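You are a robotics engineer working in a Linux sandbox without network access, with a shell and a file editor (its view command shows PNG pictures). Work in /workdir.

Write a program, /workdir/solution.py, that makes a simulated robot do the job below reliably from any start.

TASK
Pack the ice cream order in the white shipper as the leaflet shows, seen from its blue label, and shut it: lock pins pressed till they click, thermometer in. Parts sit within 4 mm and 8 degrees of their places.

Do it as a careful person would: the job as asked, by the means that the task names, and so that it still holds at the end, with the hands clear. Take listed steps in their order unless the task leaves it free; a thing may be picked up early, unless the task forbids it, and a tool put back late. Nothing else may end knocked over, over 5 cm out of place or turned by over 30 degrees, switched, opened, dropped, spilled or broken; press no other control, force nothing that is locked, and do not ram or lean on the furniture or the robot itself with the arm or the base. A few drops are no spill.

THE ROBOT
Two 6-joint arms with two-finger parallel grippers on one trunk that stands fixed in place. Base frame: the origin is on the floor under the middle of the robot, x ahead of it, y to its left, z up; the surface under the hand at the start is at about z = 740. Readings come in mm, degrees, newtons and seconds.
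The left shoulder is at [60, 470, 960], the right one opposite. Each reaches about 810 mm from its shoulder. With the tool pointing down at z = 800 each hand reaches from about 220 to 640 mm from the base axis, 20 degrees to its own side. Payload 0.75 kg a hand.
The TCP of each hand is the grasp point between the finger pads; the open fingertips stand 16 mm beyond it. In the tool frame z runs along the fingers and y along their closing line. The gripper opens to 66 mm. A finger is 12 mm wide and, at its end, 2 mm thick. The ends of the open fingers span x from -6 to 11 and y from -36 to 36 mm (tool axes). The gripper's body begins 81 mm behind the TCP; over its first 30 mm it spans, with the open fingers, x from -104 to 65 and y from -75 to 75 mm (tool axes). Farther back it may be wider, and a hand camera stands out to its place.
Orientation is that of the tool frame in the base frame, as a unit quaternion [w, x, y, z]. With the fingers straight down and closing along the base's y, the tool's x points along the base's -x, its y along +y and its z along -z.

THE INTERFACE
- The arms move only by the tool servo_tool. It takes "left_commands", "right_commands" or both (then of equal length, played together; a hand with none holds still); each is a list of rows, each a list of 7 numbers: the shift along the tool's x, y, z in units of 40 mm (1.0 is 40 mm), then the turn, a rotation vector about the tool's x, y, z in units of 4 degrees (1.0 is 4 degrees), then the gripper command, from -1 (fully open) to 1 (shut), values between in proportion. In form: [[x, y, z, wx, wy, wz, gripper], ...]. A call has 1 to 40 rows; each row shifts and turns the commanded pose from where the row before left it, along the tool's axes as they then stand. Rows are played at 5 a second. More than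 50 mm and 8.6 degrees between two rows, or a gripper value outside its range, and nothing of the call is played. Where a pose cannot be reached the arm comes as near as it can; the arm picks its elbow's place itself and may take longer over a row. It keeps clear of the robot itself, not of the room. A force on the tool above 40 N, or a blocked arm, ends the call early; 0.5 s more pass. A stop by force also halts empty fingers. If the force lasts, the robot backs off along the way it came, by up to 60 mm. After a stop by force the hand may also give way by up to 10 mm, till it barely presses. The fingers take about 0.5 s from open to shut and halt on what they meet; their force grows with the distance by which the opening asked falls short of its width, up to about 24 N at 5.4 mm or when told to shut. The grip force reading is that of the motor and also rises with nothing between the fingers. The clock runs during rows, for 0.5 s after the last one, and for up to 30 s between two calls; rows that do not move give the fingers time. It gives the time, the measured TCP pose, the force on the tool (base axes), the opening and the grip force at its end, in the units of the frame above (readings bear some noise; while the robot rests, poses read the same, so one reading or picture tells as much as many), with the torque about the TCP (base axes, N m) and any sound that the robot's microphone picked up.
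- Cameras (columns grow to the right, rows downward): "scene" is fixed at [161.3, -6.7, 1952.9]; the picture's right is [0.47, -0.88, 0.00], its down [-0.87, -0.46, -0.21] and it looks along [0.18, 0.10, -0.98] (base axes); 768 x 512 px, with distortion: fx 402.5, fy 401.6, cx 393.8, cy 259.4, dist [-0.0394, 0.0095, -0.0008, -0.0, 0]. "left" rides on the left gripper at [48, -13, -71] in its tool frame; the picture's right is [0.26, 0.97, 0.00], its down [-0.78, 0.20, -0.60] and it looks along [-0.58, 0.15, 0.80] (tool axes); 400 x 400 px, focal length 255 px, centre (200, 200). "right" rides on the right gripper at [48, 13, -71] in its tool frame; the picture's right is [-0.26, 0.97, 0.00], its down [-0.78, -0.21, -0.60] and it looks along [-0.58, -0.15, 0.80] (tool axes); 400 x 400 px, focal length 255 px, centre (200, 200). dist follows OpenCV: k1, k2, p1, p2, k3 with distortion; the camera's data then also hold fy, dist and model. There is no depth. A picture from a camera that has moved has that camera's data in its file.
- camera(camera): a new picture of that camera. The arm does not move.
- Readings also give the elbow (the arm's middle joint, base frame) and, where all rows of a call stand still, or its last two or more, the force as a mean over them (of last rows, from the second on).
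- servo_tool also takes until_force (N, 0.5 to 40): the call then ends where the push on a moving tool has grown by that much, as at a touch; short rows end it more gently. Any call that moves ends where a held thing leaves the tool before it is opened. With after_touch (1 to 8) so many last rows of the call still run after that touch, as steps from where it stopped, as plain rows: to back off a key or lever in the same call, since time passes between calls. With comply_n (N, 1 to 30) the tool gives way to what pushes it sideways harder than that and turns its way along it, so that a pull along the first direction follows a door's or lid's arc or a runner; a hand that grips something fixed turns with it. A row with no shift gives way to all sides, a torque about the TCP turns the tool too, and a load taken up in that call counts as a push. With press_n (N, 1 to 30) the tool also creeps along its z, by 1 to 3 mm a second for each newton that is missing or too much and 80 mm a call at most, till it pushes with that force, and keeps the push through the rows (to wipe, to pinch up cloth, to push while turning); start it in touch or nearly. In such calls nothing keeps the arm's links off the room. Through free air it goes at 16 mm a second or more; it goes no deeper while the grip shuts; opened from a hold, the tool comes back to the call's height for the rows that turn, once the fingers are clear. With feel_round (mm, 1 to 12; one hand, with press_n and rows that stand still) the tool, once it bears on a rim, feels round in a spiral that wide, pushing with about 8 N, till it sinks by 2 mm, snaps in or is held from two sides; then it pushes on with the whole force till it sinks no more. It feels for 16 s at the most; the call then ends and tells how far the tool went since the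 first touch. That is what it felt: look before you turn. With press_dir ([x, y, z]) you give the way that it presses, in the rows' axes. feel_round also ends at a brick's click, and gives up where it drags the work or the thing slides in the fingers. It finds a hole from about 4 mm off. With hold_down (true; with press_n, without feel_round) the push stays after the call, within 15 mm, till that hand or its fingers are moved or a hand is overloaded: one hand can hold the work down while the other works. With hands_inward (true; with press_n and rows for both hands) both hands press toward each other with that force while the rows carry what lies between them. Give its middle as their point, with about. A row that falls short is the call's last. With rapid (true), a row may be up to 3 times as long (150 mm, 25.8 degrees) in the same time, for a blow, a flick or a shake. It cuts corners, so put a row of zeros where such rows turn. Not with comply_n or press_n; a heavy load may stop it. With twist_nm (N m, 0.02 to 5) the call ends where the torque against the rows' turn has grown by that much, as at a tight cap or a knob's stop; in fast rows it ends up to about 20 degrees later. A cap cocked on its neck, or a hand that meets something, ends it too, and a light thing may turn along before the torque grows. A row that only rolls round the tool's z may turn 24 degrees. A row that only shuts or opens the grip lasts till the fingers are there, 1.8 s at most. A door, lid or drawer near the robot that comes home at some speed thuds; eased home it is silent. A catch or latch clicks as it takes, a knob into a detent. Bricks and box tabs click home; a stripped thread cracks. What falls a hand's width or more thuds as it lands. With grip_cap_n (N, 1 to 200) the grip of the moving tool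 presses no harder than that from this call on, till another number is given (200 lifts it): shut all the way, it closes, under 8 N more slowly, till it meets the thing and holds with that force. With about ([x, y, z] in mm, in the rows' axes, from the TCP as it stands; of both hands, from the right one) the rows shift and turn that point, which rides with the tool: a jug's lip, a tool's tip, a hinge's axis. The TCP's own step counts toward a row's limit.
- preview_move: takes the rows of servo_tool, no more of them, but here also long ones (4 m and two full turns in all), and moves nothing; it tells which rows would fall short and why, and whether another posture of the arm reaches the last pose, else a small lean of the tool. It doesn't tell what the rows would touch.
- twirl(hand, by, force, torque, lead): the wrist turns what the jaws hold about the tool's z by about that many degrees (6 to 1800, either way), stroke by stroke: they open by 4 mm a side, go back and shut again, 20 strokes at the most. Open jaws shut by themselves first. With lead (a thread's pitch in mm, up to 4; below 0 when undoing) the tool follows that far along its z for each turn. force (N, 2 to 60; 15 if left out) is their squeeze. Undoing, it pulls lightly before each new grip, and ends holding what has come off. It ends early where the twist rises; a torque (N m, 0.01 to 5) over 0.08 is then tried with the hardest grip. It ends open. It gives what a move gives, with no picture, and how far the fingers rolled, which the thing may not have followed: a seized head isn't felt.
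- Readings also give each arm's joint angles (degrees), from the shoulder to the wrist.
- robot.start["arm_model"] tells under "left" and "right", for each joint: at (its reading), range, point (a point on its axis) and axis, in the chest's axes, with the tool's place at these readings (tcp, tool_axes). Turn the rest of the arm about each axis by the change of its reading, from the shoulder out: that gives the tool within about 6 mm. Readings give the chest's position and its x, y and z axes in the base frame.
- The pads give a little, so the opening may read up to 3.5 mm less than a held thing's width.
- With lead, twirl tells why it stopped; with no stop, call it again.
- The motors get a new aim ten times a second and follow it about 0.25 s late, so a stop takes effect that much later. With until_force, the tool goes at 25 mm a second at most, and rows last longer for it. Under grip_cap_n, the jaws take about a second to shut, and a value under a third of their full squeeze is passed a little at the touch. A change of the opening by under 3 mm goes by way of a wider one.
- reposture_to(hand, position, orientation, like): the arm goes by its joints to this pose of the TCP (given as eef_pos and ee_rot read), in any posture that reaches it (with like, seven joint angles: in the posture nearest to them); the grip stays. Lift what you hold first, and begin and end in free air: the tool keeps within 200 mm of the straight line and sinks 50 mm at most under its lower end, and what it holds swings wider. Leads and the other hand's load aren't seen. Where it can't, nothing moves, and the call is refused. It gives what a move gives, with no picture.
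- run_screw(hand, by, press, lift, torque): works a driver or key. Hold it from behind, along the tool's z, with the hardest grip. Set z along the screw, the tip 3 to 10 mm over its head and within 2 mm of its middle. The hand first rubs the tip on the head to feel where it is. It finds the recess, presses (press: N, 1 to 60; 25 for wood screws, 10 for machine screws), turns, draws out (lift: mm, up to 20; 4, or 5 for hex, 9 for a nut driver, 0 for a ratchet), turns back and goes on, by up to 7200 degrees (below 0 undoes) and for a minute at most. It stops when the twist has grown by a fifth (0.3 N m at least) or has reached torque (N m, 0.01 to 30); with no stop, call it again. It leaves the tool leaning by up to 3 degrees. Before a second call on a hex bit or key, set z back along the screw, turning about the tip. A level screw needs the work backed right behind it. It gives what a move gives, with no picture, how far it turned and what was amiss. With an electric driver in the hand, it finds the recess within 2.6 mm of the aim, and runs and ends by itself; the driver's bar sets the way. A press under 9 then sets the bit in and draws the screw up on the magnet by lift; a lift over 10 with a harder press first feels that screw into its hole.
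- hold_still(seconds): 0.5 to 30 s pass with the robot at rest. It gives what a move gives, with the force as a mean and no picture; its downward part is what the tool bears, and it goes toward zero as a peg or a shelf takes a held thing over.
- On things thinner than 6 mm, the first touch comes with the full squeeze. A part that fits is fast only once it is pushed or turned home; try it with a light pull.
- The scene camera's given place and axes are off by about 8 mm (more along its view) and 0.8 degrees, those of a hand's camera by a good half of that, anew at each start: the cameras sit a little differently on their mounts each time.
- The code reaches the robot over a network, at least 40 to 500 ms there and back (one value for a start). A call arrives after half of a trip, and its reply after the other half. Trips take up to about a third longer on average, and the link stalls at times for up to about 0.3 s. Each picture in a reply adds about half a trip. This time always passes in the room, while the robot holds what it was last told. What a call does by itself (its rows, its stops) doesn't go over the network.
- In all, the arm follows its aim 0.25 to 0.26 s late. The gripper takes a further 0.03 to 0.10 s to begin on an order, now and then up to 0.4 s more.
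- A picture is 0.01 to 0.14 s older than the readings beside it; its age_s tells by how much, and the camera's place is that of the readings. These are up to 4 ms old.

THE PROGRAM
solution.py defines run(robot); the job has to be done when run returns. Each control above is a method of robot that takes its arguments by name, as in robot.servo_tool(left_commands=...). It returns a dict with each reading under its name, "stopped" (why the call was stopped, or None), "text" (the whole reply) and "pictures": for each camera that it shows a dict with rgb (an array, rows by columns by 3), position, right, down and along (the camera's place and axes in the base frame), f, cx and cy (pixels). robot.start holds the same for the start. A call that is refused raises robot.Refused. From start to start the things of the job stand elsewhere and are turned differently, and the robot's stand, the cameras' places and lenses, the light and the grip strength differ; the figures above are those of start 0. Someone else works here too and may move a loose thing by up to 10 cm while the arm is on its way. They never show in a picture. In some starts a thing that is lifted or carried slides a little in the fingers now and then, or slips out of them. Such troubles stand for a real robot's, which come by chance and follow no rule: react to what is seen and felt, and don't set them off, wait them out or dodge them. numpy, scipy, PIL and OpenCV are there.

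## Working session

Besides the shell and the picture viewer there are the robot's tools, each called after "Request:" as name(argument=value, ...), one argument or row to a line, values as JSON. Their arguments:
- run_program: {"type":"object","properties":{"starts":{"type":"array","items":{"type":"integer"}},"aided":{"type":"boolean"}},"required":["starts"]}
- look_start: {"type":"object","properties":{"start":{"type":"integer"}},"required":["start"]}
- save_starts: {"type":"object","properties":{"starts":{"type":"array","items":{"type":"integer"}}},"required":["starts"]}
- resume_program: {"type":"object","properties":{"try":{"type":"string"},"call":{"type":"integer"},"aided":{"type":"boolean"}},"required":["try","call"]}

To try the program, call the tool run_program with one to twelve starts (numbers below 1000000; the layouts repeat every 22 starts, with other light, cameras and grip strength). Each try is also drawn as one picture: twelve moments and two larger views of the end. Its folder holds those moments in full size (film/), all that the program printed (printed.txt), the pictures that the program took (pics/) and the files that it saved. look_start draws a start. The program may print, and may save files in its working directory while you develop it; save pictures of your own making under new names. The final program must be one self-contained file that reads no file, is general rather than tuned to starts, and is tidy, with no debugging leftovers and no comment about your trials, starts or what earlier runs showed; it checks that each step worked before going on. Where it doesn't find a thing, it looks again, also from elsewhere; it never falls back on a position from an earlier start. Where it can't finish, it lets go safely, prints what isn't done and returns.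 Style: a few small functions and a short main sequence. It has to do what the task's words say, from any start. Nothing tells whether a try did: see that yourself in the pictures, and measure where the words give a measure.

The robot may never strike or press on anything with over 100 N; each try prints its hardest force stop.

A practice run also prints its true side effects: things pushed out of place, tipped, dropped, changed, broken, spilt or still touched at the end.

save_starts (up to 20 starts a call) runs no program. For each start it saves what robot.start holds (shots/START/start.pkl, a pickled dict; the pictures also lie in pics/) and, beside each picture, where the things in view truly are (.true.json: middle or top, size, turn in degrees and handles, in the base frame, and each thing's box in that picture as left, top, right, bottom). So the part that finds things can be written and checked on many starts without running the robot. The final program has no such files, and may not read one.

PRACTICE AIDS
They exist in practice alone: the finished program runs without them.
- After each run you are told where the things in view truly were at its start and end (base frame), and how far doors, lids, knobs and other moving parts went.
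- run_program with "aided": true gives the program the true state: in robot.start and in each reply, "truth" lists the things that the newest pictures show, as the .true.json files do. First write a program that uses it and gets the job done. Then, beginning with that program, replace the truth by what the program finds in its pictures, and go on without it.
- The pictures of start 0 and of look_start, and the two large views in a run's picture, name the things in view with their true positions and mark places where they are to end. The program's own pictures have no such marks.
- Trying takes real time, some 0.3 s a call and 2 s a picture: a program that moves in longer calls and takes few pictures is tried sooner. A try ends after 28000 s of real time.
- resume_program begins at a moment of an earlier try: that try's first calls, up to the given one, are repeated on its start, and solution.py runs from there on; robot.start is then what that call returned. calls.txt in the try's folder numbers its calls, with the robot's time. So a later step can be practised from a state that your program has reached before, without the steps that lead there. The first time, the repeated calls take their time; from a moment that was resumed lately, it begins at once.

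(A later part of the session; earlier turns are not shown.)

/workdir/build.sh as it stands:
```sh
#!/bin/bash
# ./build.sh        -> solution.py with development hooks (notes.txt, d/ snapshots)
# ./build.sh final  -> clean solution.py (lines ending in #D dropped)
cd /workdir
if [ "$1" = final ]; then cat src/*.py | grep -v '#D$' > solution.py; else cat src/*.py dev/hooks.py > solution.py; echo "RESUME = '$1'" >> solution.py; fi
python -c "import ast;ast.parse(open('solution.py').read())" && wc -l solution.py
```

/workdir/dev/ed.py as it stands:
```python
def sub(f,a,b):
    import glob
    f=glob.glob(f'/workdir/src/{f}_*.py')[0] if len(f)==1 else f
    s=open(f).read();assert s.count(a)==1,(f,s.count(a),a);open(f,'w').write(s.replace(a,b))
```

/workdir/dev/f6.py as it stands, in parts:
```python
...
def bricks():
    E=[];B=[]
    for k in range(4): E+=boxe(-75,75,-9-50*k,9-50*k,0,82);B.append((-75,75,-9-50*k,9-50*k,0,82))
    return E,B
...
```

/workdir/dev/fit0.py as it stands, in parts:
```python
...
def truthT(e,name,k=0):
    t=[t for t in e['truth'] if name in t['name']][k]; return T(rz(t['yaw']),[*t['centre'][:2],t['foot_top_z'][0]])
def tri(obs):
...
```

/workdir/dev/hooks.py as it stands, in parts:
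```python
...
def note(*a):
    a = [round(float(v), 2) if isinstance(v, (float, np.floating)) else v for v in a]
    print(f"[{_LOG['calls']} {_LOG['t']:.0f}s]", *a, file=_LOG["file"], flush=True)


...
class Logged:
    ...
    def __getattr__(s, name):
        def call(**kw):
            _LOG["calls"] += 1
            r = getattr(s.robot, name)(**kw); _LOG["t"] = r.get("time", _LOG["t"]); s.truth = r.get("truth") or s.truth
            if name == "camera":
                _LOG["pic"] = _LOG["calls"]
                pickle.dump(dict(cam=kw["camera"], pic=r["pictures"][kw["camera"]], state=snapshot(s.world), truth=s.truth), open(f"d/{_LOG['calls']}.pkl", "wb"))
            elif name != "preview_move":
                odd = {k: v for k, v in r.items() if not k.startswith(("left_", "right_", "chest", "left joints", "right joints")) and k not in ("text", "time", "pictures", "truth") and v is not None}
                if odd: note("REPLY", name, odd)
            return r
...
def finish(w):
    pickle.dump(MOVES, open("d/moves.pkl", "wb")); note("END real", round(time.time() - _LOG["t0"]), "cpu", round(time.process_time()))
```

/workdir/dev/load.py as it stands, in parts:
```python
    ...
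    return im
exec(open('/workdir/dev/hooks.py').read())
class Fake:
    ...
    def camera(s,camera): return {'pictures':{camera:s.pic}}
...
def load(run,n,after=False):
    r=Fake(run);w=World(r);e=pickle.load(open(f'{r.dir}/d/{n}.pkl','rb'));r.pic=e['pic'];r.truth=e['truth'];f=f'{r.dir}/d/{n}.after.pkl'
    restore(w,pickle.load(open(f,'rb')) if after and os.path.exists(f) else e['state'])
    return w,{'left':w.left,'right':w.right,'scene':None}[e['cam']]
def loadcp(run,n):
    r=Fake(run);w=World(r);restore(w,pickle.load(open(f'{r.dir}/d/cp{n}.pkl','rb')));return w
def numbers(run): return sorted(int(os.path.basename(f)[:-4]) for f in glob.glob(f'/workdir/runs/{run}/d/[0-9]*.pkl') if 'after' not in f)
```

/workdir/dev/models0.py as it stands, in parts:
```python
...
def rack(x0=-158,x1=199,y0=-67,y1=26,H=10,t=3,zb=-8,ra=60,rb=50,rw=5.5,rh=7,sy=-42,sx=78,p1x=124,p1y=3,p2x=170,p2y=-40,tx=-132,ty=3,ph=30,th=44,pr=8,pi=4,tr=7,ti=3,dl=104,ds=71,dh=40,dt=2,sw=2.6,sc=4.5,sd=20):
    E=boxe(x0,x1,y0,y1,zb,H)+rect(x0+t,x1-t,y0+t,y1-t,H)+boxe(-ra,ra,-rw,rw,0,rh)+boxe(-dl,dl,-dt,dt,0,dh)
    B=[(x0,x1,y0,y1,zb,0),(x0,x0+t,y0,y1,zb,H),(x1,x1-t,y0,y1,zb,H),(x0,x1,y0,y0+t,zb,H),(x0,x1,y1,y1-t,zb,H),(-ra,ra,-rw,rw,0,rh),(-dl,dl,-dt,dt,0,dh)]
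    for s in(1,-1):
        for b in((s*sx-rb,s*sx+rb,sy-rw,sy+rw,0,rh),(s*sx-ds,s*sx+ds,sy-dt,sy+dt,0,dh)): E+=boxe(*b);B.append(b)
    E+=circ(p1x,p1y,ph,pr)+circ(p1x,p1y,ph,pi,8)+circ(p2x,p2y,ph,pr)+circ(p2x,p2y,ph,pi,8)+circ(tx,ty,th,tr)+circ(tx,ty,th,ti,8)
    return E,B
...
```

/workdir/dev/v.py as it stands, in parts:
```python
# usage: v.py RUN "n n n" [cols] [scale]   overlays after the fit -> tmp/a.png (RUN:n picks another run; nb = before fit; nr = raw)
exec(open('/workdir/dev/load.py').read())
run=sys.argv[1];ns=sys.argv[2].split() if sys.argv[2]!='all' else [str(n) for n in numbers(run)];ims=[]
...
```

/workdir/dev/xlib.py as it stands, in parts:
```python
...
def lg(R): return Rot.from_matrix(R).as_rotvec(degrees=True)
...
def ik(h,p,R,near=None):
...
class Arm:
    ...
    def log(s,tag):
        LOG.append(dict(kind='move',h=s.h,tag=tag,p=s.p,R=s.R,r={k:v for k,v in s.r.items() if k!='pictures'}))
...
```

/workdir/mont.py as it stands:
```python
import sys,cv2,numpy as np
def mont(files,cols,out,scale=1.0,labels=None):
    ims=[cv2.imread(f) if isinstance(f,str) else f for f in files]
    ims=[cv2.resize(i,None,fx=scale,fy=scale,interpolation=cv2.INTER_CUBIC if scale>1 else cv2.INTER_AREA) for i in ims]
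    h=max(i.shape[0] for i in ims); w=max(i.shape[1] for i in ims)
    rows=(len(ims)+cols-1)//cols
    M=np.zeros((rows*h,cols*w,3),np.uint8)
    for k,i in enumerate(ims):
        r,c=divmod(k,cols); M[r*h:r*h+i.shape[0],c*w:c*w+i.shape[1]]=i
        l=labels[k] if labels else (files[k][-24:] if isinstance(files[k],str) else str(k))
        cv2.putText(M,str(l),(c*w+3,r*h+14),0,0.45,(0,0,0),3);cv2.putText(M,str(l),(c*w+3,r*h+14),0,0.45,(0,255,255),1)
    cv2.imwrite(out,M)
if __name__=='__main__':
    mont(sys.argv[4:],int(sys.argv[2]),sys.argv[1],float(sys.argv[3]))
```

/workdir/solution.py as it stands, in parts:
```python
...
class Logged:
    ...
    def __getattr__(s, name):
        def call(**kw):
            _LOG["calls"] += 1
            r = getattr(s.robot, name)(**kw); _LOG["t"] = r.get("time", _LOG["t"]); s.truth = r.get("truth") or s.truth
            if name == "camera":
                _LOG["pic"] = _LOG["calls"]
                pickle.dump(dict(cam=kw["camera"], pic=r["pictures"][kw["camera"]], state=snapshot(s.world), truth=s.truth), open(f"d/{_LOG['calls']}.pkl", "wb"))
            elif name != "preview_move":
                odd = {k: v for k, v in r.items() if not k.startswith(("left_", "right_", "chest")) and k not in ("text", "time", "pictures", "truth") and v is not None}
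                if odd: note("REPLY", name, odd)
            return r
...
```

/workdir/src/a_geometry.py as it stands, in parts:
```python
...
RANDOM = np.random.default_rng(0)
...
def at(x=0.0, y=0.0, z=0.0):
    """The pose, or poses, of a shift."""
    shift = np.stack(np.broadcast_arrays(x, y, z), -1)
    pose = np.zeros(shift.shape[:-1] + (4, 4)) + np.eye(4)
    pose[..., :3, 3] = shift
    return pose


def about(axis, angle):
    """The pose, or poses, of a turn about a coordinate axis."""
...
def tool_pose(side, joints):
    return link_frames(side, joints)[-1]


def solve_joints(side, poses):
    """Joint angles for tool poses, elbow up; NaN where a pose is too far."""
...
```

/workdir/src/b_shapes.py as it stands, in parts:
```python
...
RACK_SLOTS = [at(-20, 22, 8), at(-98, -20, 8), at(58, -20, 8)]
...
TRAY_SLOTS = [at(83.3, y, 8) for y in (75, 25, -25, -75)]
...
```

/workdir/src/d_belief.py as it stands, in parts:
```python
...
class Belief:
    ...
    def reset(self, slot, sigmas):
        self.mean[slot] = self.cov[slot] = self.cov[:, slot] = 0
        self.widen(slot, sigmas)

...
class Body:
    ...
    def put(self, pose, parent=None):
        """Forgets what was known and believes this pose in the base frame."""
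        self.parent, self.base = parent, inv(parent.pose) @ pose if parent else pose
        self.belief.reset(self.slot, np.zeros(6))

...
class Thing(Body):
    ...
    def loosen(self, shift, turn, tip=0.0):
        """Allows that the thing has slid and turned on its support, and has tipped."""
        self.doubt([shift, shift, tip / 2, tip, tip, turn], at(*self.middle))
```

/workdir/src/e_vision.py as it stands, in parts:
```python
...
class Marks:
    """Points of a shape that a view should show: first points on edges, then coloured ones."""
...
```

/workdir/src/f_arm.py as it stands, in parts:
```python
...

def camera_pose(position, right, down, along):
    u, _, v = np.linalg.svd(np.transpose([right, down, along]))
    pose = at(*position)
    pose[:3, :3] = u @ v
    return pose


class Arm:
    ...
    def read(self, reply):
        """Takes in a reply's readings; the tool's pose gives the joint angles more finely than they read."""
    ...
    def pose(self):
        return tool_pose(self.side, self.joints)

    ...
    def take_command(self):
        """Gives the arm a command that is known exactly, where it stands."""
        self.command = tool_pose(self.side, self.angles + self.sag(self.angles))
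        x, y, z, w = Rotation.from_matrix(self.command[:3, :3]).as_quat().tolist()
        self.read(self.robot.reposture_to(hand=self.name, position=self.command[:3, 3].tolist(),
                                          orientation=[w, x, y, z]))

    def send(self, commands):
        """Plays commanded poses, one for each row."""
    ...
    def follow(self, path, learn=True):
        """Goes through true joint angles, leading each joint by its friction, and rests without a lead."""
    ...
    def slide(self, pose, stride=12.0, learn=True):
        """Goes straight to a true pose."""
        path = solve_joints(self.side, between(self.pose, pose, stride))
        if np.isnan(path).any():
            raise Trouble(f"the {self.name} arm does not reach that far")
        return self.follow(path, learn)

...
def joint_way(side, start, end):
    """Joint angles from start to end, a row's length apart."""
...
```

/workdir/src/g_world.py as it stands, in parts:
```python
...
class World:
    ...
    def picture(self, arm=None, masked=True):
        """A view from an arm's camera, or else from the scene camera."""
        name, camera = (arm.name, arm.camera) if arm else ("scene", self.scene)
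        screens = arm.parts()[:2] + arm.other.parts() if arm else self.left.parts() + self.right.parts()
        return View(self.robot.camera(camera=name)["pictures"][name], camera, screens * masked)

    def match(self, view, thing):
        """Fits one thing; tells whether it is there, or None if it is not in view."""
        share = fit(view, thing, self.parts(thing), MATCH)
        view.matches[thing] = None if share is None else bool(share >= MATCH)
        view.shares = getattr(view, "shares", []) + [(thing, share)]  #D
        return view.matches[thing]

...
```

View /workdir/tmp/a.png

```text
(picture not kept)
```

```bash
cd /workdir; python - <<'E'
exec(open('dev/ed.py').read())
sub('dev/hooks.py','("left_", "right_", "chest")','("left_", "right_", "chest", "left joints", "right joints")')
E
cat > dev/t.py <<'E'
exec(open('/workdir/dev/load.py').read())
run='009_start1';N=[n for n in numbers(run) if os.path.exists(f'runs/{run}/d/{n}.after.pkl')]
w=loadcp(run,34);B=w.belief
for t in w.things:
    c=[q for q in w.robot.truth if all(k in q["name"] for k in t.name.split())]
    if c and t.found:
        q=min(c,key=lambda q:norm(q["centre"]-t.middle));t.put(at(*q['centre'][:2],q['foot_top_z'][0])@about(Z,q['yaw']))
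w.rack.put(w.dividers[0].pose@inv(RACK_SLOTS[0]));w.tray.put(w.bricks[0].pose@inv(TRAY_SLOTS[0]))
for t in(w.shipper,w.lid): t.loosen(.4,.4)
for t in w.things: t.loosen(.2,.05)
for a in w.arms:
    m=B.mean[a.offset].copy();B.reset(a.offset,np.ones(6)*.5);B.mean[a.offset]=m
    m=B.mean[a.camera.slot].copy();B.reset(a.camera.slot,[.5,.5,.5,.3,.3,.3]);B.mean[a.camera.slot]=m
for rep in range(2):
  for n in N:
    e=pickle.load(open(f'runs/{run}/d/{n}.pkl','rb'));w.robot.pic=e['pic'];arm=w.left if e['cam']=='left' else w.right
    for a,d in zip(w.arms,e['state']['arms']): a.angles,a.width=d['angles'],d['width'];B.reset(a.play,np.ones(6)*.3)
    v=w.picture(arm)
    for t in sorted([t for t in w.things if t.found],key=lambda t:-Marks(v,t.shape,t.pose,[]).count): w.match(v,t)
    p=e['pic'];C=camera_pose(p['position'],p['right'],p['down'],p['along'])
    if rep: print(n,arm.angles.round(),arm.error,np.sqrt(np.diag(B.cov))[arm.play].max().round(2),(C-tool_pose(arm.side,arm.angles)@arm.camera.base)[:3,3],[int(s*100) for t,s in v.shares if s is not None])
for a in w.arms: print(B.mean[a.camera.slot])
for m in pickle.load(open(f'runs/{run}/d/moves.pkl','rb')): print(m[0],m[3][1:3].round(),m[5].astype(int),m[3]-m[4],m[3]-m[4]+m[6]+m[5]*m[7])
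E
python dev/t.py
```

```text
8 [ 27.  30.  48.  -9.  86. -72.] [ 0.12 -0.82  1.13  0.44 -1.83 -1.91] 0.23 [-0.75 -0.56  0.08] [92, 61, 98, 100, 100, 96, 100]
11 [-30.  31.  48.  18. 121.  14.] [-0.02 -0.77  1.12  0.3  -1.9  -2.1 ] 0.23 [-1.26 -0.31  0.13] [97, 100]
13 [17. 35. 39. 19. 88. 96.] [-0.08 -0.82  1.2   0.61 -1.91 -2.06] 0.22 [-1.24 -0.07 -0.13] [92, 97, 96, 92]
15 [ 54.  -3. 103.  -1.  56. 143.] [ 0.37 -1.1   0.95  0.41 -1.7  -1.76] 0.17 [-1.07 -0.26 -0.05] [89, 98, 84, 93, 81, 96, 94]
17 [ 37.  24.  62.  -3. 100. 165.] [-0.   -0.92  1.21  0.7  -2.   -2.04] 0.19 [-1.38 -0.68  0.24] [91, 92, 94, 81, 92, 97]
19 [ 26.  21.  74. -13. 114.   6.] [ 0.13 -0.94  1.27  0.71 -1.87 -1.82] 0.17 [-0.92 -0.25  0.42] [99, 82, 87, 85, 100]
23 [53. 24. 68. -9. 66. 64.] [ 1.99 -0.31  0.32 -4.07 -2.05  4.76] 0.2 [ 0.16 -1.22 -0.96] [80, 45, 87, 92, 97, 78]
26 [34. 33. 44. 10. 95. 36.] [ 2.07  0.12  0.57 -4.1  -2.3   5.  ] 0.23 [-0.14 -1.33 -0.8 ] [74, 57, 75, 41, 13, 15]
28 [  46.   37.   46.    3.   72. -142.] [ 1.99 -0.46  0.54 -4.24 -2.37  4.62] 0.21 [ 0.27 -0.68 -0.71] [88, 83, 79, 87, 98, 53, 77, 69, 42]
30 [  63.   37.   45.  -19.   94. -134.] [ 2.01 -0.27  0.27 -3.82 -2.1   4.94] 0.23 [ 0.33 -1.01 -0.84] [78, 63, 98, 86, 66]
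32 [ 26.  33.  44.  -1. 120. -83.] [ 2.18 -0.15  0.27 -3.64 -2.19  4.88] 0.24 [ 0.5  -1.24 -1.27] [63, 65, 54, 38, 69, 77, 28, 64, 45, 47, 54]
34 [   8.   -1.  111.    7.   37. -154.] [ 2.25 -0.01  0.51 -4.13 -2.35  4.53] 0.2 [ 0.53 -0.75 -0.74] [82, 73, 40, 82, 83, 43, 77]
37 [  28.   46.   36.   64.   90. -104.] [ 1.91 -0.34  0.19 -4.61 -2.02  4.24] 0.25 [ 0.55 -0.78 -0.86] [83, 92, 61]
40 [ 29.  38.  52.  63.  83. -97.] [ 1.77 -0.3   0.25 -4.37 -2.02  4.21] 0.23 [ 0.5  -1.   -0.96] [94, 60, 92, 96]
43 [-10.  17.  65.  10.  63.   5.] [ 0.09 -0.89  1.13  0.53 -1.86 -1.95] 0.3 [-1.   -0.61 -0.06] []
[ 5.97  0.62  2.94 -0.33 -0.39 -0.1 ]
[ 1.75 -1.17  5.12 -0.76  0.32 -0.42]
1 [-25. 122.] [ 1 -1  1 -1 -1 -1] [ 0.19 -0.   -0.05  0.11  0.05  0.31] [ 0.34 -1.3   0.03 -0.01 -0.17  0.09]
-1 [-25. 122.] [ 1 -1  1 -1 -1 -1] [ 0.5   0.56 -0.46  0.07 -0.07  0.68] [ 0.65 -0.73 -0.38 -0.05 -0.29  0.46]
1 [30. 48.] [-1  1 -1 -1  1 -1] [ 0.   -0.64  0.54 -0.06 -0.63 -0.07] [-0.07 -0.77 -0.16 -0.11 -0.38 -0.1 ]
1 [31. 48.] [-1  1 -1  1  1  1] [-0.04  0.13 -0.09  0.3  -0.08 -0.04] [-0.11 -0.33 -0.49  0.44 -0.15  0.28]
1 [36. 37.] [ 1  1 -1  1 -1  1] [-0.54  0.82 -1.3   0.09  0.63 -0.38] [-0.29  0.4  -1.75  0.41  0.22 -0.09]
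1 [ -3. 103.] [ 1 -1  1 -1 -1  1] [-0.21 -0.38 -0.21  0.06  0.07 -0.39] [-0.27 -1.95 -0.12  0.13 -0.06 -0.32]
1 [24. 61.] [-1  1 -1 -1  1  1] [-0.03  0.45 -0.77 -0.28  0.31  0.  ] [-0.4   0.32 -1.69 -0.18  0.44 -0.17]
1 [21. 74.] [-1 -1  1 -1  1 -1] [ 0.41 -0.43  0.66 -0.06 -0.2   0.42] [ 0.01 -2.39  0.45 -0.13  0.11  0.02]
1 [-14. 121.] [-1 -1  1  1 -1 -1] [-0.09  0.38  0.07 -0.02 -0.39 -0.04] [-0.26 -1.33  0.18  0.24 -0.44 -0.22]
-1 [24. 67.] [-1  1 -1 -1 -1  1] [-0.3  -0.44 -0.31 -0.06  0.04 -0.3 ] [-0.25 -0.31 -1.18 -0.13 -0.23  0.1 ]
-1 [32. 45.] [-1  1 -1  1  1 -1] [ 0.04 -0.21  0.82  0.23 -0.5  -0.06] [-0.09 -0.43 -0.23  0.36 -0.29 -0.09]
-1 [36. 46.] [ 1  1  1 -1 -1 -1] [-0.15 -0.29  0.6   0.08 -0.31  0.08] [ 0.19 -0.69  0.45  0.06 -0.75  0.01]
-1 [37. 45.] [ 1  1 -1 -1  1  1] [ 0.21  0.05 -0.47 -0.45  0.97  0.16] [ 0.47 -0.53 -1.   -0.42  0.76  0.38]
-1 [32. 43.] [-1 -1 -1  1  1  1] [-0.02 -0.22 -0.36  0.11  0.64 -0.08] [-0.1  -2.32 -1.17  0.23  0.77  0.24]
-1 [ -1. 112.] [-1 -1  1  1 -1 -1] [-0.06  0.09  0.42  0.16 -0.25 -0.36] [-0.16 -1.71  0.25  0.35 -0.54 -0.35]
1 [24. 80.] [ 1  1 -1  0  1  1] [ 0.5  -0.33  0.05 -0.07  0.08  0.51] [ 0.45 -0.19 -0.98  0.    0.12  0.53]
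-1 [46. 37.] [ 1  1 -1  1  1  1] [-0.22 -0.03  0.73  0.27 -0.34 -0.22] [ 0.12 -0.72 -0.12  0.55  0.   -0.1 ]
1 [24. 80.] [ 1 -1  0 -1  1  1] [-0.05 -0.17  0.19  0.13 -0.11 -0.2 ] [ 0.2  -2.31 -0.23  0.02 -0.02  0.12]
-1 [37. 51.] [ 1 -1  1 -1 -1  1] [-0.04 -0.35 -0.56  0.26  0.51  0.63] [ 0.18 -2.61 -0.31  0.24 -0.06  0.63]
-1 [-15. 121.] [-1 -1  1 -1 -1  1] [ 0.5   0.87 -0.43 -0.25  0.06  0.57] [ 0.27 -0.91 -0.48 -0.12 -0.21  0.87]
1 [18. 64.] [-1 -1 -1  1 -1 -1] [ 0.05  0.43 -1.05 -0.14  0.7   0.23] [ 0.01 -1.74 -2.06  0.16  0.41  0.14]
```

```bash
cd /workdir; head -c 900 runs/009_start1/calls.txt; python - <<'E'
exec(open('/workdir/dev/xlib.py').read())
L=pickle.load(open('runs/008_start8/log.pkl','rb'))
M=[e for e in L if e['kind']=='move' and e['h']=='left']
print();print(M[5]['r']['text'][:1100])
for e in M[:46:2]:
    p,R=pose(e['r'],'left');print(e['tag'],e['p']-p,lg(e['R']@R.T))
E
cat dev/e4.py | head -20
```

```text
1 0.9 s reposture_to
2 5.4 s servo_tool
3 6.2 s reposture_to
4 10.7 s servo_tool
5 10.7 s camera
6 23.5 s servo_tool
7 23.6 s camera
8 23.9 s camera
9 29.9 s servo_tool
10 30.1 s camera
11 30.2 s camera
12 35.1 s servo_tool
13 35.2 s camera
14 39.1 s servo_tool
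15 39.2 s camera
16 42.6 s servo_tool
17 42.7 s camera
18 48.9 s servo_tool
19 49.0 s camera
20 52.0 s servo_tool
21 56.9 s servo_tool
22 57.0 s camera
23 57.2 s camera
24 60.3 s servo_tool
25 60.4 s camera
26 60.5 s camera
27 67.6 s servo_tool
28 67.7 s camera
29 70.5 s servo_tool
30 70.5 s camera
31 75.1 s servo_tool
32 75.2 s camera
33 79.3 s servo_tool
34 79.3 s camera
35 83.4 s servo_tool
36 87.7 s servo_tool
37 87.8 s camera
38 92.2 s servo_tool
39 94.4 s servo_tool
40 94.5 s camera
41 99.8 s servo_tool
42 104.7 s servo_tool
43 104.8 s camera

time: 24.9
left_eef_pos: [610.3, 436.9, 967.0]
left_ee_rot: [0.164, 0.888, 0.426, 0.058]
left_contact_force: [-9.3, 0.3, -1.3]
left_wrist_torque: [0.03, 0.0, 0.01]
left_grip_width: 66.0
left_finger_force: 0.0
left_joint angles: [-1.7, 30.5, 0.0, 65.9, 15.3, 70.1, -134.0]
left_elbow: [262.7, 475.9, 1187.8]
right_eef_pos: [20.1, -249.7, 1017.6]
right_ee_rot: [-0.003, 0.764, -0.645, 0.008]
right_contact_force: [0.2, 2.0, -1.0]
right_wrist_torque: [-0.04, 0.01, 0.0]
right_grip_width: 66.0
right_finger_force: 0.0
right_joint angles: [101.1, -24.8, 0.0, 122.4, -0.9, 82.9, 1.5]
right_elbow: [74.0, -540.1, 1256.9]
left joints allow a turn about the tool's z of: [40.0, -310.0]
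chest position: [-0.0, 0.2, 960.0]
chest axes: [[1.0, 0.0, 0.0], [0.0, 1.0, 0.0], [0.0, 0.0, 1.0]]
start [0. 0. 0.] [0. 0. 0.]
ship [-0.89  3.04 -4.71] [0.86 0.43 0.07]
ship [ 0.44 -1.23 12.3 ] [-1.39 -0.32  0.27]
ship [-1.67  0.75  5.82] [ 0.66 -1.04  0.16]
ship [0.   1.11 6.67] [-0.23 -0.91  0.1 ]
lid [-0.47  3.36  5.57] [ 1.14  0.03 -0.33]
lid [3.47 3.97 0.15] [0.77 0.01 0.51]
lid [ 1.74 -0.94 -2.14] [ 0.44 -0.45  0.34]
lid [1.58 1.26 3.06] [ 0.96 -0.26  0.02]
lid [ 0.61 -0.32 10.15] [ 1.27 -1.33  0.15]
 [-0.3  5.8  1.6] [ 1.23 -0.33 -0.45]
 [1.4 5.3 4.1] [ 1.14 -0.33 -0.1 ]
 [1.8 5.2 4.4] [ 1.14 -0.33 -0.1 ]
div [ 0.47 -1.2   7.97] [-0.96 -0.78 -0.01]
div [ 2.07 -2.92 -3.52] [ 0.07 -0.25  0.25]
div [ 0.13  1.55 -0.4 ] [ 0.32 -0.06  0.13]
div [-2.    3.22  0.84] [ 0.09  0.3  -0.27]
div [ 2.61 -1.11 -1.79] [ 0.39 -0.41 -0.47]
div [ 2.4   0.09 -1.18] [ 0.61 -0.42 -0.23]
therm [1.14 4.45 6.33] [ 1.11 -1.33  0.65]
therm [1.1  3.59 2.71] [ 0.61 -0.97 -0.03]
therm [ 2.52 -0.44 -1.25] [ 0.65  0.06 -0.84]
therm [ 2.07  0.83 -1.81] [ 0.76 -0.11  0.15]
def run(robot):
    L=Arm(robot,'left');L.log('start')
    for k in range(6): L.hold(2,'h0')
    p0=np.array([540,350,900.]);R0=ori(-60,0)
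    q0=ik('left',p0,R0)
    L.goq(q0,'base',extra=2)
    for k in range(14): L.hold(3,'h1')
    for k in range(10): L.go(tag='z',extra=2)
    for k in range(1,17): L.goq(q0+[k*.05,0,0,0,0,0],tag='r1',extra=2)
    for k in range(1,13): L.goq(q0+[.8,-k*.15,0,0,0,0],tag='r2',extra=2)
    q=Rot.from_matrix(R0).as_quat()
    for k in range(3):
        L.r=robot.reposture_to(hand='left',position=list(p0),orientation=[q[3],q[0],q[1],q[2]]);L.p,L.R=p0,R0;L.log('rep');L.hold(20,'reph')
    save()
```

```bash
cd /workdir; cp src/z_main.py tmp/z_survey.py; cat > src/z_main.py <<'E'
def run(robot):
    robot = Logged(robot)  #D
    world = World(robot)
    robot.world = world  #D
    arm = world.left
    arm.take_command()
    A = at(560, 330, 960) @ about(Z, -40) @ about(Y, 180); qa = solve_joints(1, A)
    for k in range(5):
        q = qa + RANDOM.uniform(-1, 1, 6) * [40, 0, 0, 25, 20, 120] + [0, -20, 20, 0, 0, 0]
        arm.follow(joint_way(1, arm.joints, q), False); note("far", q - arm.angles)
        arm.follow(joint_way(1, arm.joints, qa - 2), False); note("near", qa - 2 - arm.angles)
        arm.follow(np.linspace(qa - 2, qa, 4)[1:], False); note("A", qa - arm.angles)
    arm.read(robot.hold_still(seconds=10)); note("held", qa - arm.angles)
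    arm.take_command(); note("sync", qa - arm.angles)
    for k in range(2):
        arm.follow(np.linspace(qa, qa - 2, 4)[1:], False); note("back", qa - 2 - arm.angles)
        arm.follow(np.linspace(qa - 2, qa, 4)[1:], False); note("A", qa - arm.angles)
    for k in range(7):
        d = RANDOM.normal(0, 1.5, 3) * [1, 1, 0]; P = at(*d) @ arm.pose; out = []
        for i in range(3):
            arm.slide(P); out.append((arm.pose - P)[:3, 3])
        note(d[:2], *out)
    note(arm.bias, arm.friction)
    finish(world)  #D
E
./build.sh
```

```text
1209 solution.py
```

Request:
run_program(
  starts=[1],
  aided=true,
)

```text
start 1: the program ran to its end; ended at 88 s after 43 calls; force stops 0; side effects: none; picture: runs/010_start1/film.png
truly, at the start (base frame, mm): insulated shipper middle [669.0, 174.0, 788.0], turned 0.0 degrees; shipper lid middle [477.0, 559.0, 768.0], turned 172.0 degrees; slim ice brick middle [599.0, -40.0, 789.0], turned 0.0 degrees; slim ice brick middle [599.0, -90.0, 789.0], turned 0.0 degrees; slim ice brick middle [599.0, -140.0, 789.0], turned 0.0 degrees; slim ice brick middle [599.0, -190.0, 789.0], turned 0.0 degrees; strawberry ice cream cup middle [373.0, -178.0, 774.0], turned -26.0 degrees; strawberry ice cream cup middle [462.0, -146.0, 774.0], turned -175.0 degrees; chocolate ice cream cup middle [561.0, -291.0, 766.0], turned -83.0 degrees; chocolate ice cream cup middle [469.0, -40.0, 774.0], turned -90.0 degrees; pistachio ice cream cup middle [391.0, -40.0, 774.0], turned -40.0 degrees; pistachio ice cream cup middle [472.0, -315.0, 766.0], turned -87.0 degrees; long card divider middle [406.0, 240.0, 768.0], turned -90.0 degrees; short card divider middle [364.0, 318.0, 768.0], turned -90.0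 degrees; short card divider middle [364.0, 162.0, 768.0], turned -90.0 degrees; dial thermometer middle [331.0, 297.0, 760.0], turned -90.0 degrees
truly, at the end (base frame, mm): insulated shipper middle [669.0, 174.0, 788.0], turned 0.0 degrees; shipper lid middle [477.0, 559.0, 768.0], turned 172.0 degrees; slim ice brick middle [599.0, -40.0, 789.0], turned 0.0 degrees; slim ice brick middle [599.0, -90.0, 789.0], turned 0.0 degrees; slim ice brick middle [599.0, -140.0, 789.0], turned 0.0 degrees; slim ice brick middle [599.0, -190.0, 789.0], turned 0.0 degrees; strawberry ice cream cup middle [373.0, -178.0, 774.0], turned -26.0 degrees; strawberry ice cream cup middle [462.0, -146.0, 774.0], turned -175.0 degrees; chocolate ice cream cup middle [561.0, -291.0, 766.0], turned -83.0 degrees; chocolate ice cream cup middle [469.0, -40.0, 774.0], turned -90.0 degrees; pistachio ice cream cup middle [391.0, -40.0, 774.0], turned -40.0 degrees; pistachio ice cream cup middle [472.0, -315.0, 766.0], turned -87.0 degrees; long card divider middle [406.0, 240.0, 768.0], turned -90.0 degrees; short card divider middle [364.0, 318.0, 768.0], turned -90.0 degrees; short card divider middle [364.0, 162.0, 768.0], turned -90.0 degrees; dial thermometer middle [331.0, 297.0, 760.0], turned -90.0 degrees
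```

```bash
cd /workdir; cat $(ls -d runs/* | tail -1)/notes.txt
```

```text
[2 3s] far [-0.05 -0.08  0.38  0.18 -0.57 -0.32]
[3 6s] near [ 0.04 -0.74  1.2  -0.16 -0.84  0.16]
[4 8s] A [ 0.04 -0.71  0.97  0.17 -0.34  0.04]
[5 11s] far [-0.22 -0.65  0.2   0.02  0.12 -0.34]
[6 14s] near [-0.01  0.09 -0.8   0.07  0.27 -0.04]
[7 15s] A [ 0.04  0.03 -0.33  0.06 -0.05 -0.  ]
[8 19s] far [ 0.08 -0.84  0.28  0.14  0.01  0.23]
[9 22s] near [-0.11 -0.   -0.12  0.09 -0.2  -0.29]
[10 24s] A [ 0.01  0.07 -0.52  0.06  0.16 -0.18]
[11 26s] far [-0.21 -0.42 -0.54  0.16  0.49  0.01]
[12 28s] near [ 0.16 -0.25  0.21  0.   -0.11  0.15]
[13 30s] A [ 0.05 -0.43 -0.21  0.07  0.2   0.  ]
[14 34s] far [ 0.02 -0.37 -0.4  -0.09  0.24 -0.18]
[15 37s] near [ 0.08 -0.48  0.32  0.04 -0.09  0.23]
[16 39s] A [-0.04 -0.23  0.15  0.08 -0.22  0.06]
[17 50s] held [-0.04 -0.22  0.28  0.01 -0.31  0.06]
[18 50s] sync [-0.04 -0.2   0.23  0.01 -0.28  0.06]
[19 52s] back [-0.02 -0.84  0.13 -0.11 -0.09  0.06]
[20 54s] A [-0.14  0.07 -0.29 -0.03 -0.27 -0.09]
[21 56s] back [-0.01 -1.    0.29 -0.   -0.21  0.02]
[22 58s] A [-0.15 -0.1  -0.34  0.11  0.17 -0.16]
[25 62s] [-0.4  0.9] [ 0.29 -0.   -1.81] [ 0.02 -0.4  -0.31] [-0.69  1.41 -4.02]
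[28 66s] [-1.1   0.48] [ 1.1  -0.58  0.42] [ 0.6   0.02 -0.48] [-0.2   1.11 -1.2 ]
[31 71s] [ 1.33 -0.1 ] [-0.74  0.11 -3.49] [-0.96  0.12  2.1 ] [-1.06  0.93  2.21]
[34 75s] [0.44 0.52] [-0.82 -0.23  0.5 ] [ 0.56 -0.83 -0.6 ] [-1.23 -0.03 -0.29]
[37 79s] [-0.64  0.37] [-0.68 -0.26 -2.11] [ 0.53 -0.27  0.99] [-0.48  0.72 -1.31]
[40 83s] [-0.27  2.07] [-0.53  0.64 -1.6 ] [ 1.02 -0.76  0.01] [ 0.97 -0.36 -0.1 ]
[43 88s] [-2.04  2.73] [-0.17 -1.03 -0.01] [-0.37 -0.52 -0.9 ] [-0.36 -0.23 -0.41]
[43 88s] [-0.1  -0.19 -0.32  0.04  0.1  -0.09] [0.19 1.3  0.54 0.15 0.15 0.31]
[43 88s] END real 53 cpu 1
```

```bash
cd /workdir; python - <<'E'
exec(open('/workdir/dev/xlib.py').read())
L=pickle.load(open('runs/007_start13/log.pkl','rb'))
M=[e for e in L if e['kind']=='move']
for e in M[7:22:3]+M[31:48:2]+M[48:]:
    q=ik('left',*pose(e['r'],'left'));print(e['tag'],e['r']['time'],ik('left',e['p'],e['R'])-q,np.array(e['r']['left_eef_pos']))
E
cat > src/z_main.py <<'E'
def run(robot):
    robot = Logged(robot)  #D
    world = World(robot)
    robot.world = world  #D
    arm = world.left
    arm.take_command()
    A = at(560, 330, 960) @ about(Z, -40) @ about(Y, 180); qa = solve_joints(1, A)
    def go(q0, q1, n): arm.send(tool_pose(1, np.linspace(q0, q1, n + 1)[1:]))
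    def show(t): note(t, qa - arm.angles, (A - arm.pose)[:3, 3])
    def rep(q):
        arm.command = tool_pose(1, q); x, y, z, w = Rotation.from_matrix(arm.command[:3, :3]).as_quat().tolist()
        robot.reposture_to(hand="left", position=arm.command[:3, 3].tolist(), orientation=[w, x, y, z])
    for mode in ("rep", "plain", "far", "farrep"):
        for k in range(4):
            if "far" in mode:
                q = qa + RANDOM.uniform(-1, 1, 6) * [40, 0, 0, 25, 20, 120] + [0, -20, 20, 0, 0, 0]
                go(qa, q, 14); go(q, qa - 4, 14)
            if "rep" in mode: rep(qa - 4)
            if mode == "plain": go(qa, qa - 4, 3)
            go(qa - 4, qa, 6); show(mode)
    for k in range(3):
        go(qa, qa, 2); show("still")
    finish(world)  #D
E
./build.sh
```

```text
base 20.0 [-0.09  0.5  -0.08 -0.11 -0.45 -0.06] [538.3 349.2 903.9]
h1 31.5 [ 0.02  0.29  0.14 -0.26 -0.38 -0.  ] [539.5 349.4 903.2]
h1 43.0 [ 0.04  0.19  0.15 -0.26 -0.29  0.02] [539.8 349.5 902.4]
h1 54.5 [ 0.05  0.13  0.11 -0.26 -0.19  0.03] [539.9 349.6 901.7]
h1 66.1 [ 0.05  0.03  0.12 -0.23 -0.22  0.02] [539.8 349.7 900.9]
z 88.2 [ 0.08 -0.11  0.22 -0.31 -0.32  0.07] [539.8 349.7 900.2]
r1 91.1 [ 0.18 -0.11  0.21 -0.31 -0.31  0.07] [539.8 349.7 900.1]
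r1 94.0 [ 0.18 -0.15  0.22 -0.31 -0.28  0.07] [539.7 348.8 899.8]
r1 96.9 [ 0.23 -0.17  0.21 -0.31 -0.24  0.02] [539.6 348.4 899.6]
r1 99.8 [ 0.16 -0.09  0.09 -0.31 -0.21  0.11] [538.9 347.1 899.7]
r1 102.7 [ 0.24 -0.07  0.03 -0.31 -0.17  0.08] [538.7 346.9 899.6]
r1 105.6 [ 0.23 -0.19  0.22 -0.28 -0.35  0.13] [538.7 346.1 899.5]
r1 108.5 [ 0.22 -0.16  0.23 -0.28 -0.39  0.12] [538.4 345.2 899.8]
r1 111.4 [ 0.21 -0.19  0.35 -0.28 -0.47  0.16] [538.4 344.2 900.1]
r2 112.8 [ 0.18 -0.32  0.36 -0.28 -0.5   0.12] [538.3 343.9 900.3]
r2 114.2 [ 0.12 -0.53  0.4  -0.2  -0.34  0.04] [538.9 343.5 900. ]
r2 115.7 [ 0.1  -0.67  0.37 -0.2  -0.33  0.03] [538.8 343.4 900. ]
r2 117.1 [ 0.1  -0.81  0.38 -0.2  -0.34  0.03] [538.8 343.4 900.1]
r2 118.6 [ 0.06 -0.97  0.27 -0.12 -0.09 -0.04] [539.1 343.2 899.5]
r2 120.0 [ 0.05 -1.06  0.17 -0.12 -0.04 -0.05] [538.8 343.2 899.5]
r2 121.5 [ 0.07 -1.21  0.24 -0.2  -0.25 -0.01] [538.4 343.2 899.8]
r2 122.9 [ 0.08 -1.25  0.12 -0.2  -0.25  0.  ] [538.  343.4 900.2]
r2 124.3 [ 0.05 -1.4   0.1  -0.2  -0.22 -0.02] [537.9 343.2 900.1]
r2 125.8 [ 0.06 -1.44 -0.05 -0.23 -0.08 -0.  ] [537.8 343.2 900.3]
r2 127.2 [ 0.07 -1.58  0.03 -0.23 -0.17  0.  ] [537.9 343.2 900.8]
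r2 128.7 [ 0.08 -1.69  0.07 -0.12 -0.21 -0.02] [538.1 343.7 901.3]
rep 129.8 [-0.11 -0.23  0.08 -0.13 -0.24  0.08] [539.  348.8 898.4]
reph 150.6 [ 0.01 -0.57 -0.22 -0.11 -0.08  0.14] [538.  350.2 894. ]
rep 151.7 [ 0.01 -0.58 -0.23 -0.11 -0.06  0.14] [538.  350.2 893.9]
reph 172.5 [-0.   -0.79 -0.27 -0.05 -0.03  0.11] [537.7 350.4 891.9]
rep 173.6 [ 0.04 -0.81 -0.23 -0.16 -0.08  0.19] [537.7 350.4 891.9]
reph 194.4 [-0.01 -0.92 -0.22 -0.02 -0.06  0.09] [537.7 350.4 891. ]
1208 solution.py
```

Request:
run_program(
  starts=[1],
  aided=true,
)

```text
start 1: the program ran to its end; ended at 106 s after 48 calls; force stops 0; side effects: none; picture: runs/011_start1/film.png
truly, at the start (base frame, mm): insulated shipper middle [669.0, 174.0, 788.0], turned 0.0 degrees; shipper lid middle [477.0, 559.0, 768.0], turned 172.0 degrees; slim ice brick middle [599.0, -40.0, 789.0], turned 0.0 degrees; slim ice brick middle [599.0, -90.0, 789.0], turned 0.0 degrees; slim ice brick middle [599.0, -140.0, 789.0], turned 0.0 degrees; slim ice brick middle [599.0, -190.0, 789.0], turned 0.0 degrees; strawberry ice cream cup middle [373.0, -178.0, 774.0], turned -26.0 degrees; strawberry ice cream cup middle [462.0, -146.0, 774.0], turned -175.0 degrees; chocolate ice cream cup middle [561.0, -291.0, 766.0], turned -83.0 degrees; chocolate ice cream cup middle [469.0, -40.0, 774.0], turned -90.0 degrees; pistachio ice cream cup middle [391.0, -40.0, 774.0], turned -40.0 degrees; pistachio ice cream cup middle [472.0, -315.0, 766.0], turned -87.0 degrees; long card divider middle [406.0, 240.0, 768.0], turned -90.0 degrees; short card divider middle [364.0, 318.0, 768.0], turned -90.0 degrees; short card divider middle [364.0, 162.0, 768.0], turned -90.0 degrees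; dial thermometer middle [331.0, 297.0, 760.0], turned -90.0 degrees
truly, at the end (base frame, mm): insulated shipper middle [669.0, 174.0, 788.0], turned 0.0 degrees; shipper lid middle [477.0, 559.0, 768.0], turned 172.0 degrees; slim ice brick middle [599.0, -40.0, 789.0], turned 0.0 degrees; slim ice brick middle [599.0, -90.0, 789.0], turned 0.0 degrees; slim ice brick middle [599.0, -140.0, 789.0], turned 0.0 degrees; slim ice brick middle [599.0, -190.0, 789.0], turned 0.0 degrees; strawberry ice cream cup middle [373.0, -178.0, 774.0], turned -26.0 degrees; strawberry ice cream cup middle [462.0, -146.0, 774.0], turned -175.0 degrees; chocolate ice cream cup middle [561.0, -291.0, 766.0], turned -83.0 degrees; chocolate ice cream cup middle [469.0, -40.0, 774.0], turned -90.0 degrees; pistachio ice cream cup middle [391.0, -40.0, 774.0], turned -40.0 degrees; pistachio ice cream cup middle [472.0, -315.0, 766.0], turned -87.0 degrees; long card divider middle [406.0, 240.0, 768.0], turned -90.0 degrees; short card divider middle [364.0, 318.0, 768.0], turned -90.0 degrees; short card divider middle [364.0, 162.0, 768.0], turned -90.0 degrees; dial thermometer middle [331.0, 297.0, 760.0], turned -90.0 degrees
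```

```bash
cd /workdir; cat $(ls -d runs/* | tail -1)/notes.txt
```

```text
[3 5s] rep [ 0.13 -0.47  0.8   0.31 -0.32  0.13] [-2.4  -1.71  0.1 ]
[5 7s] rep [ 0.22 -0.65  0.89  0.26 -0.03  0.12] [-3.81 -1.91  1.3 ]
[7 10s] rep [ 0.17 -0.67  0.86  0.32 -0.16  0.14] [-3.22 -1.89  1.6 ]
[9 13s] rep [ 0.1  -0.59  0.69  0.22 -0.11  0.02] [-2.5  -0.99  1.79]
[11 16s] plain [ 0.3  -0.22 -0.1   0.3   0.1   0.22] [-0.99 -3.62  2.49]
[13 19s] plain [ 0.22 -0.27 -0.05  0.26  0.25  0.12] [-1.43 -2.6   2.69]
[15 22s] plain [ 0.12 -0.2  -0.35  0.26  0.68  0.02] [-1.53 -1.6   3.68]
[17 25s] plain [ 0.29 -0.19 -0.27  0.26  0.51  0.21] [-1.67 -3.22  3.1 ]
[20 34s] far [ 0.27 -0.56  0.76  0.18 -0.07  0.25] [-3.31 -2.29  1.1 ]
[23 42s] far [ 0.11 -0.68  1.    0.47 -0.31  0.02] [-3.2  -1.81  0.99]
[26 51s] far [ 0.27 -0.35  0.37  0.31  0.13  0.31] [-2.71 -2.9   1.2 ]
[29 60s] far [ 0.49 -1.39  1.79 -0.02 -0.83  0.59] [-4.7  -3.23  3.3 ]
[33 69s] farrep [ 0.2  -0.39  0.21  0.36  0.3   0.22] [-2.59 -2.52  2.39]
[37 78s] farrep [ 0.38 -0.59  0.57  0.1   0.08  0.41] [-3.31 -3.    2.39]
[41 88s] farrep [ 0.36 -0.25  0.1   0.41  0.17  0.3 ] [-2.2 -4.3  1.7]
[45 103s] farrep [ 0.12 -0.12 -0.12  0.16  0.38  0.02] [-1.29 -1.31  1.69]
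[46 104s] still [ 0.13 -0.21 -0.13  0.06  0.18  0.03] [-0.5  -1.3   2.58]
[47 105s] still [ 0.1  -0.21 -0.18  0.09  0.19  0.02] [-0.32 -1.21  2.9 ]
[48 106s] still [ 0.07 -0.24 -0.21  0.08  0.2   0.01] [-0.13 -0.92  3.29]
[48 106s] END real 56 cpu 1
```

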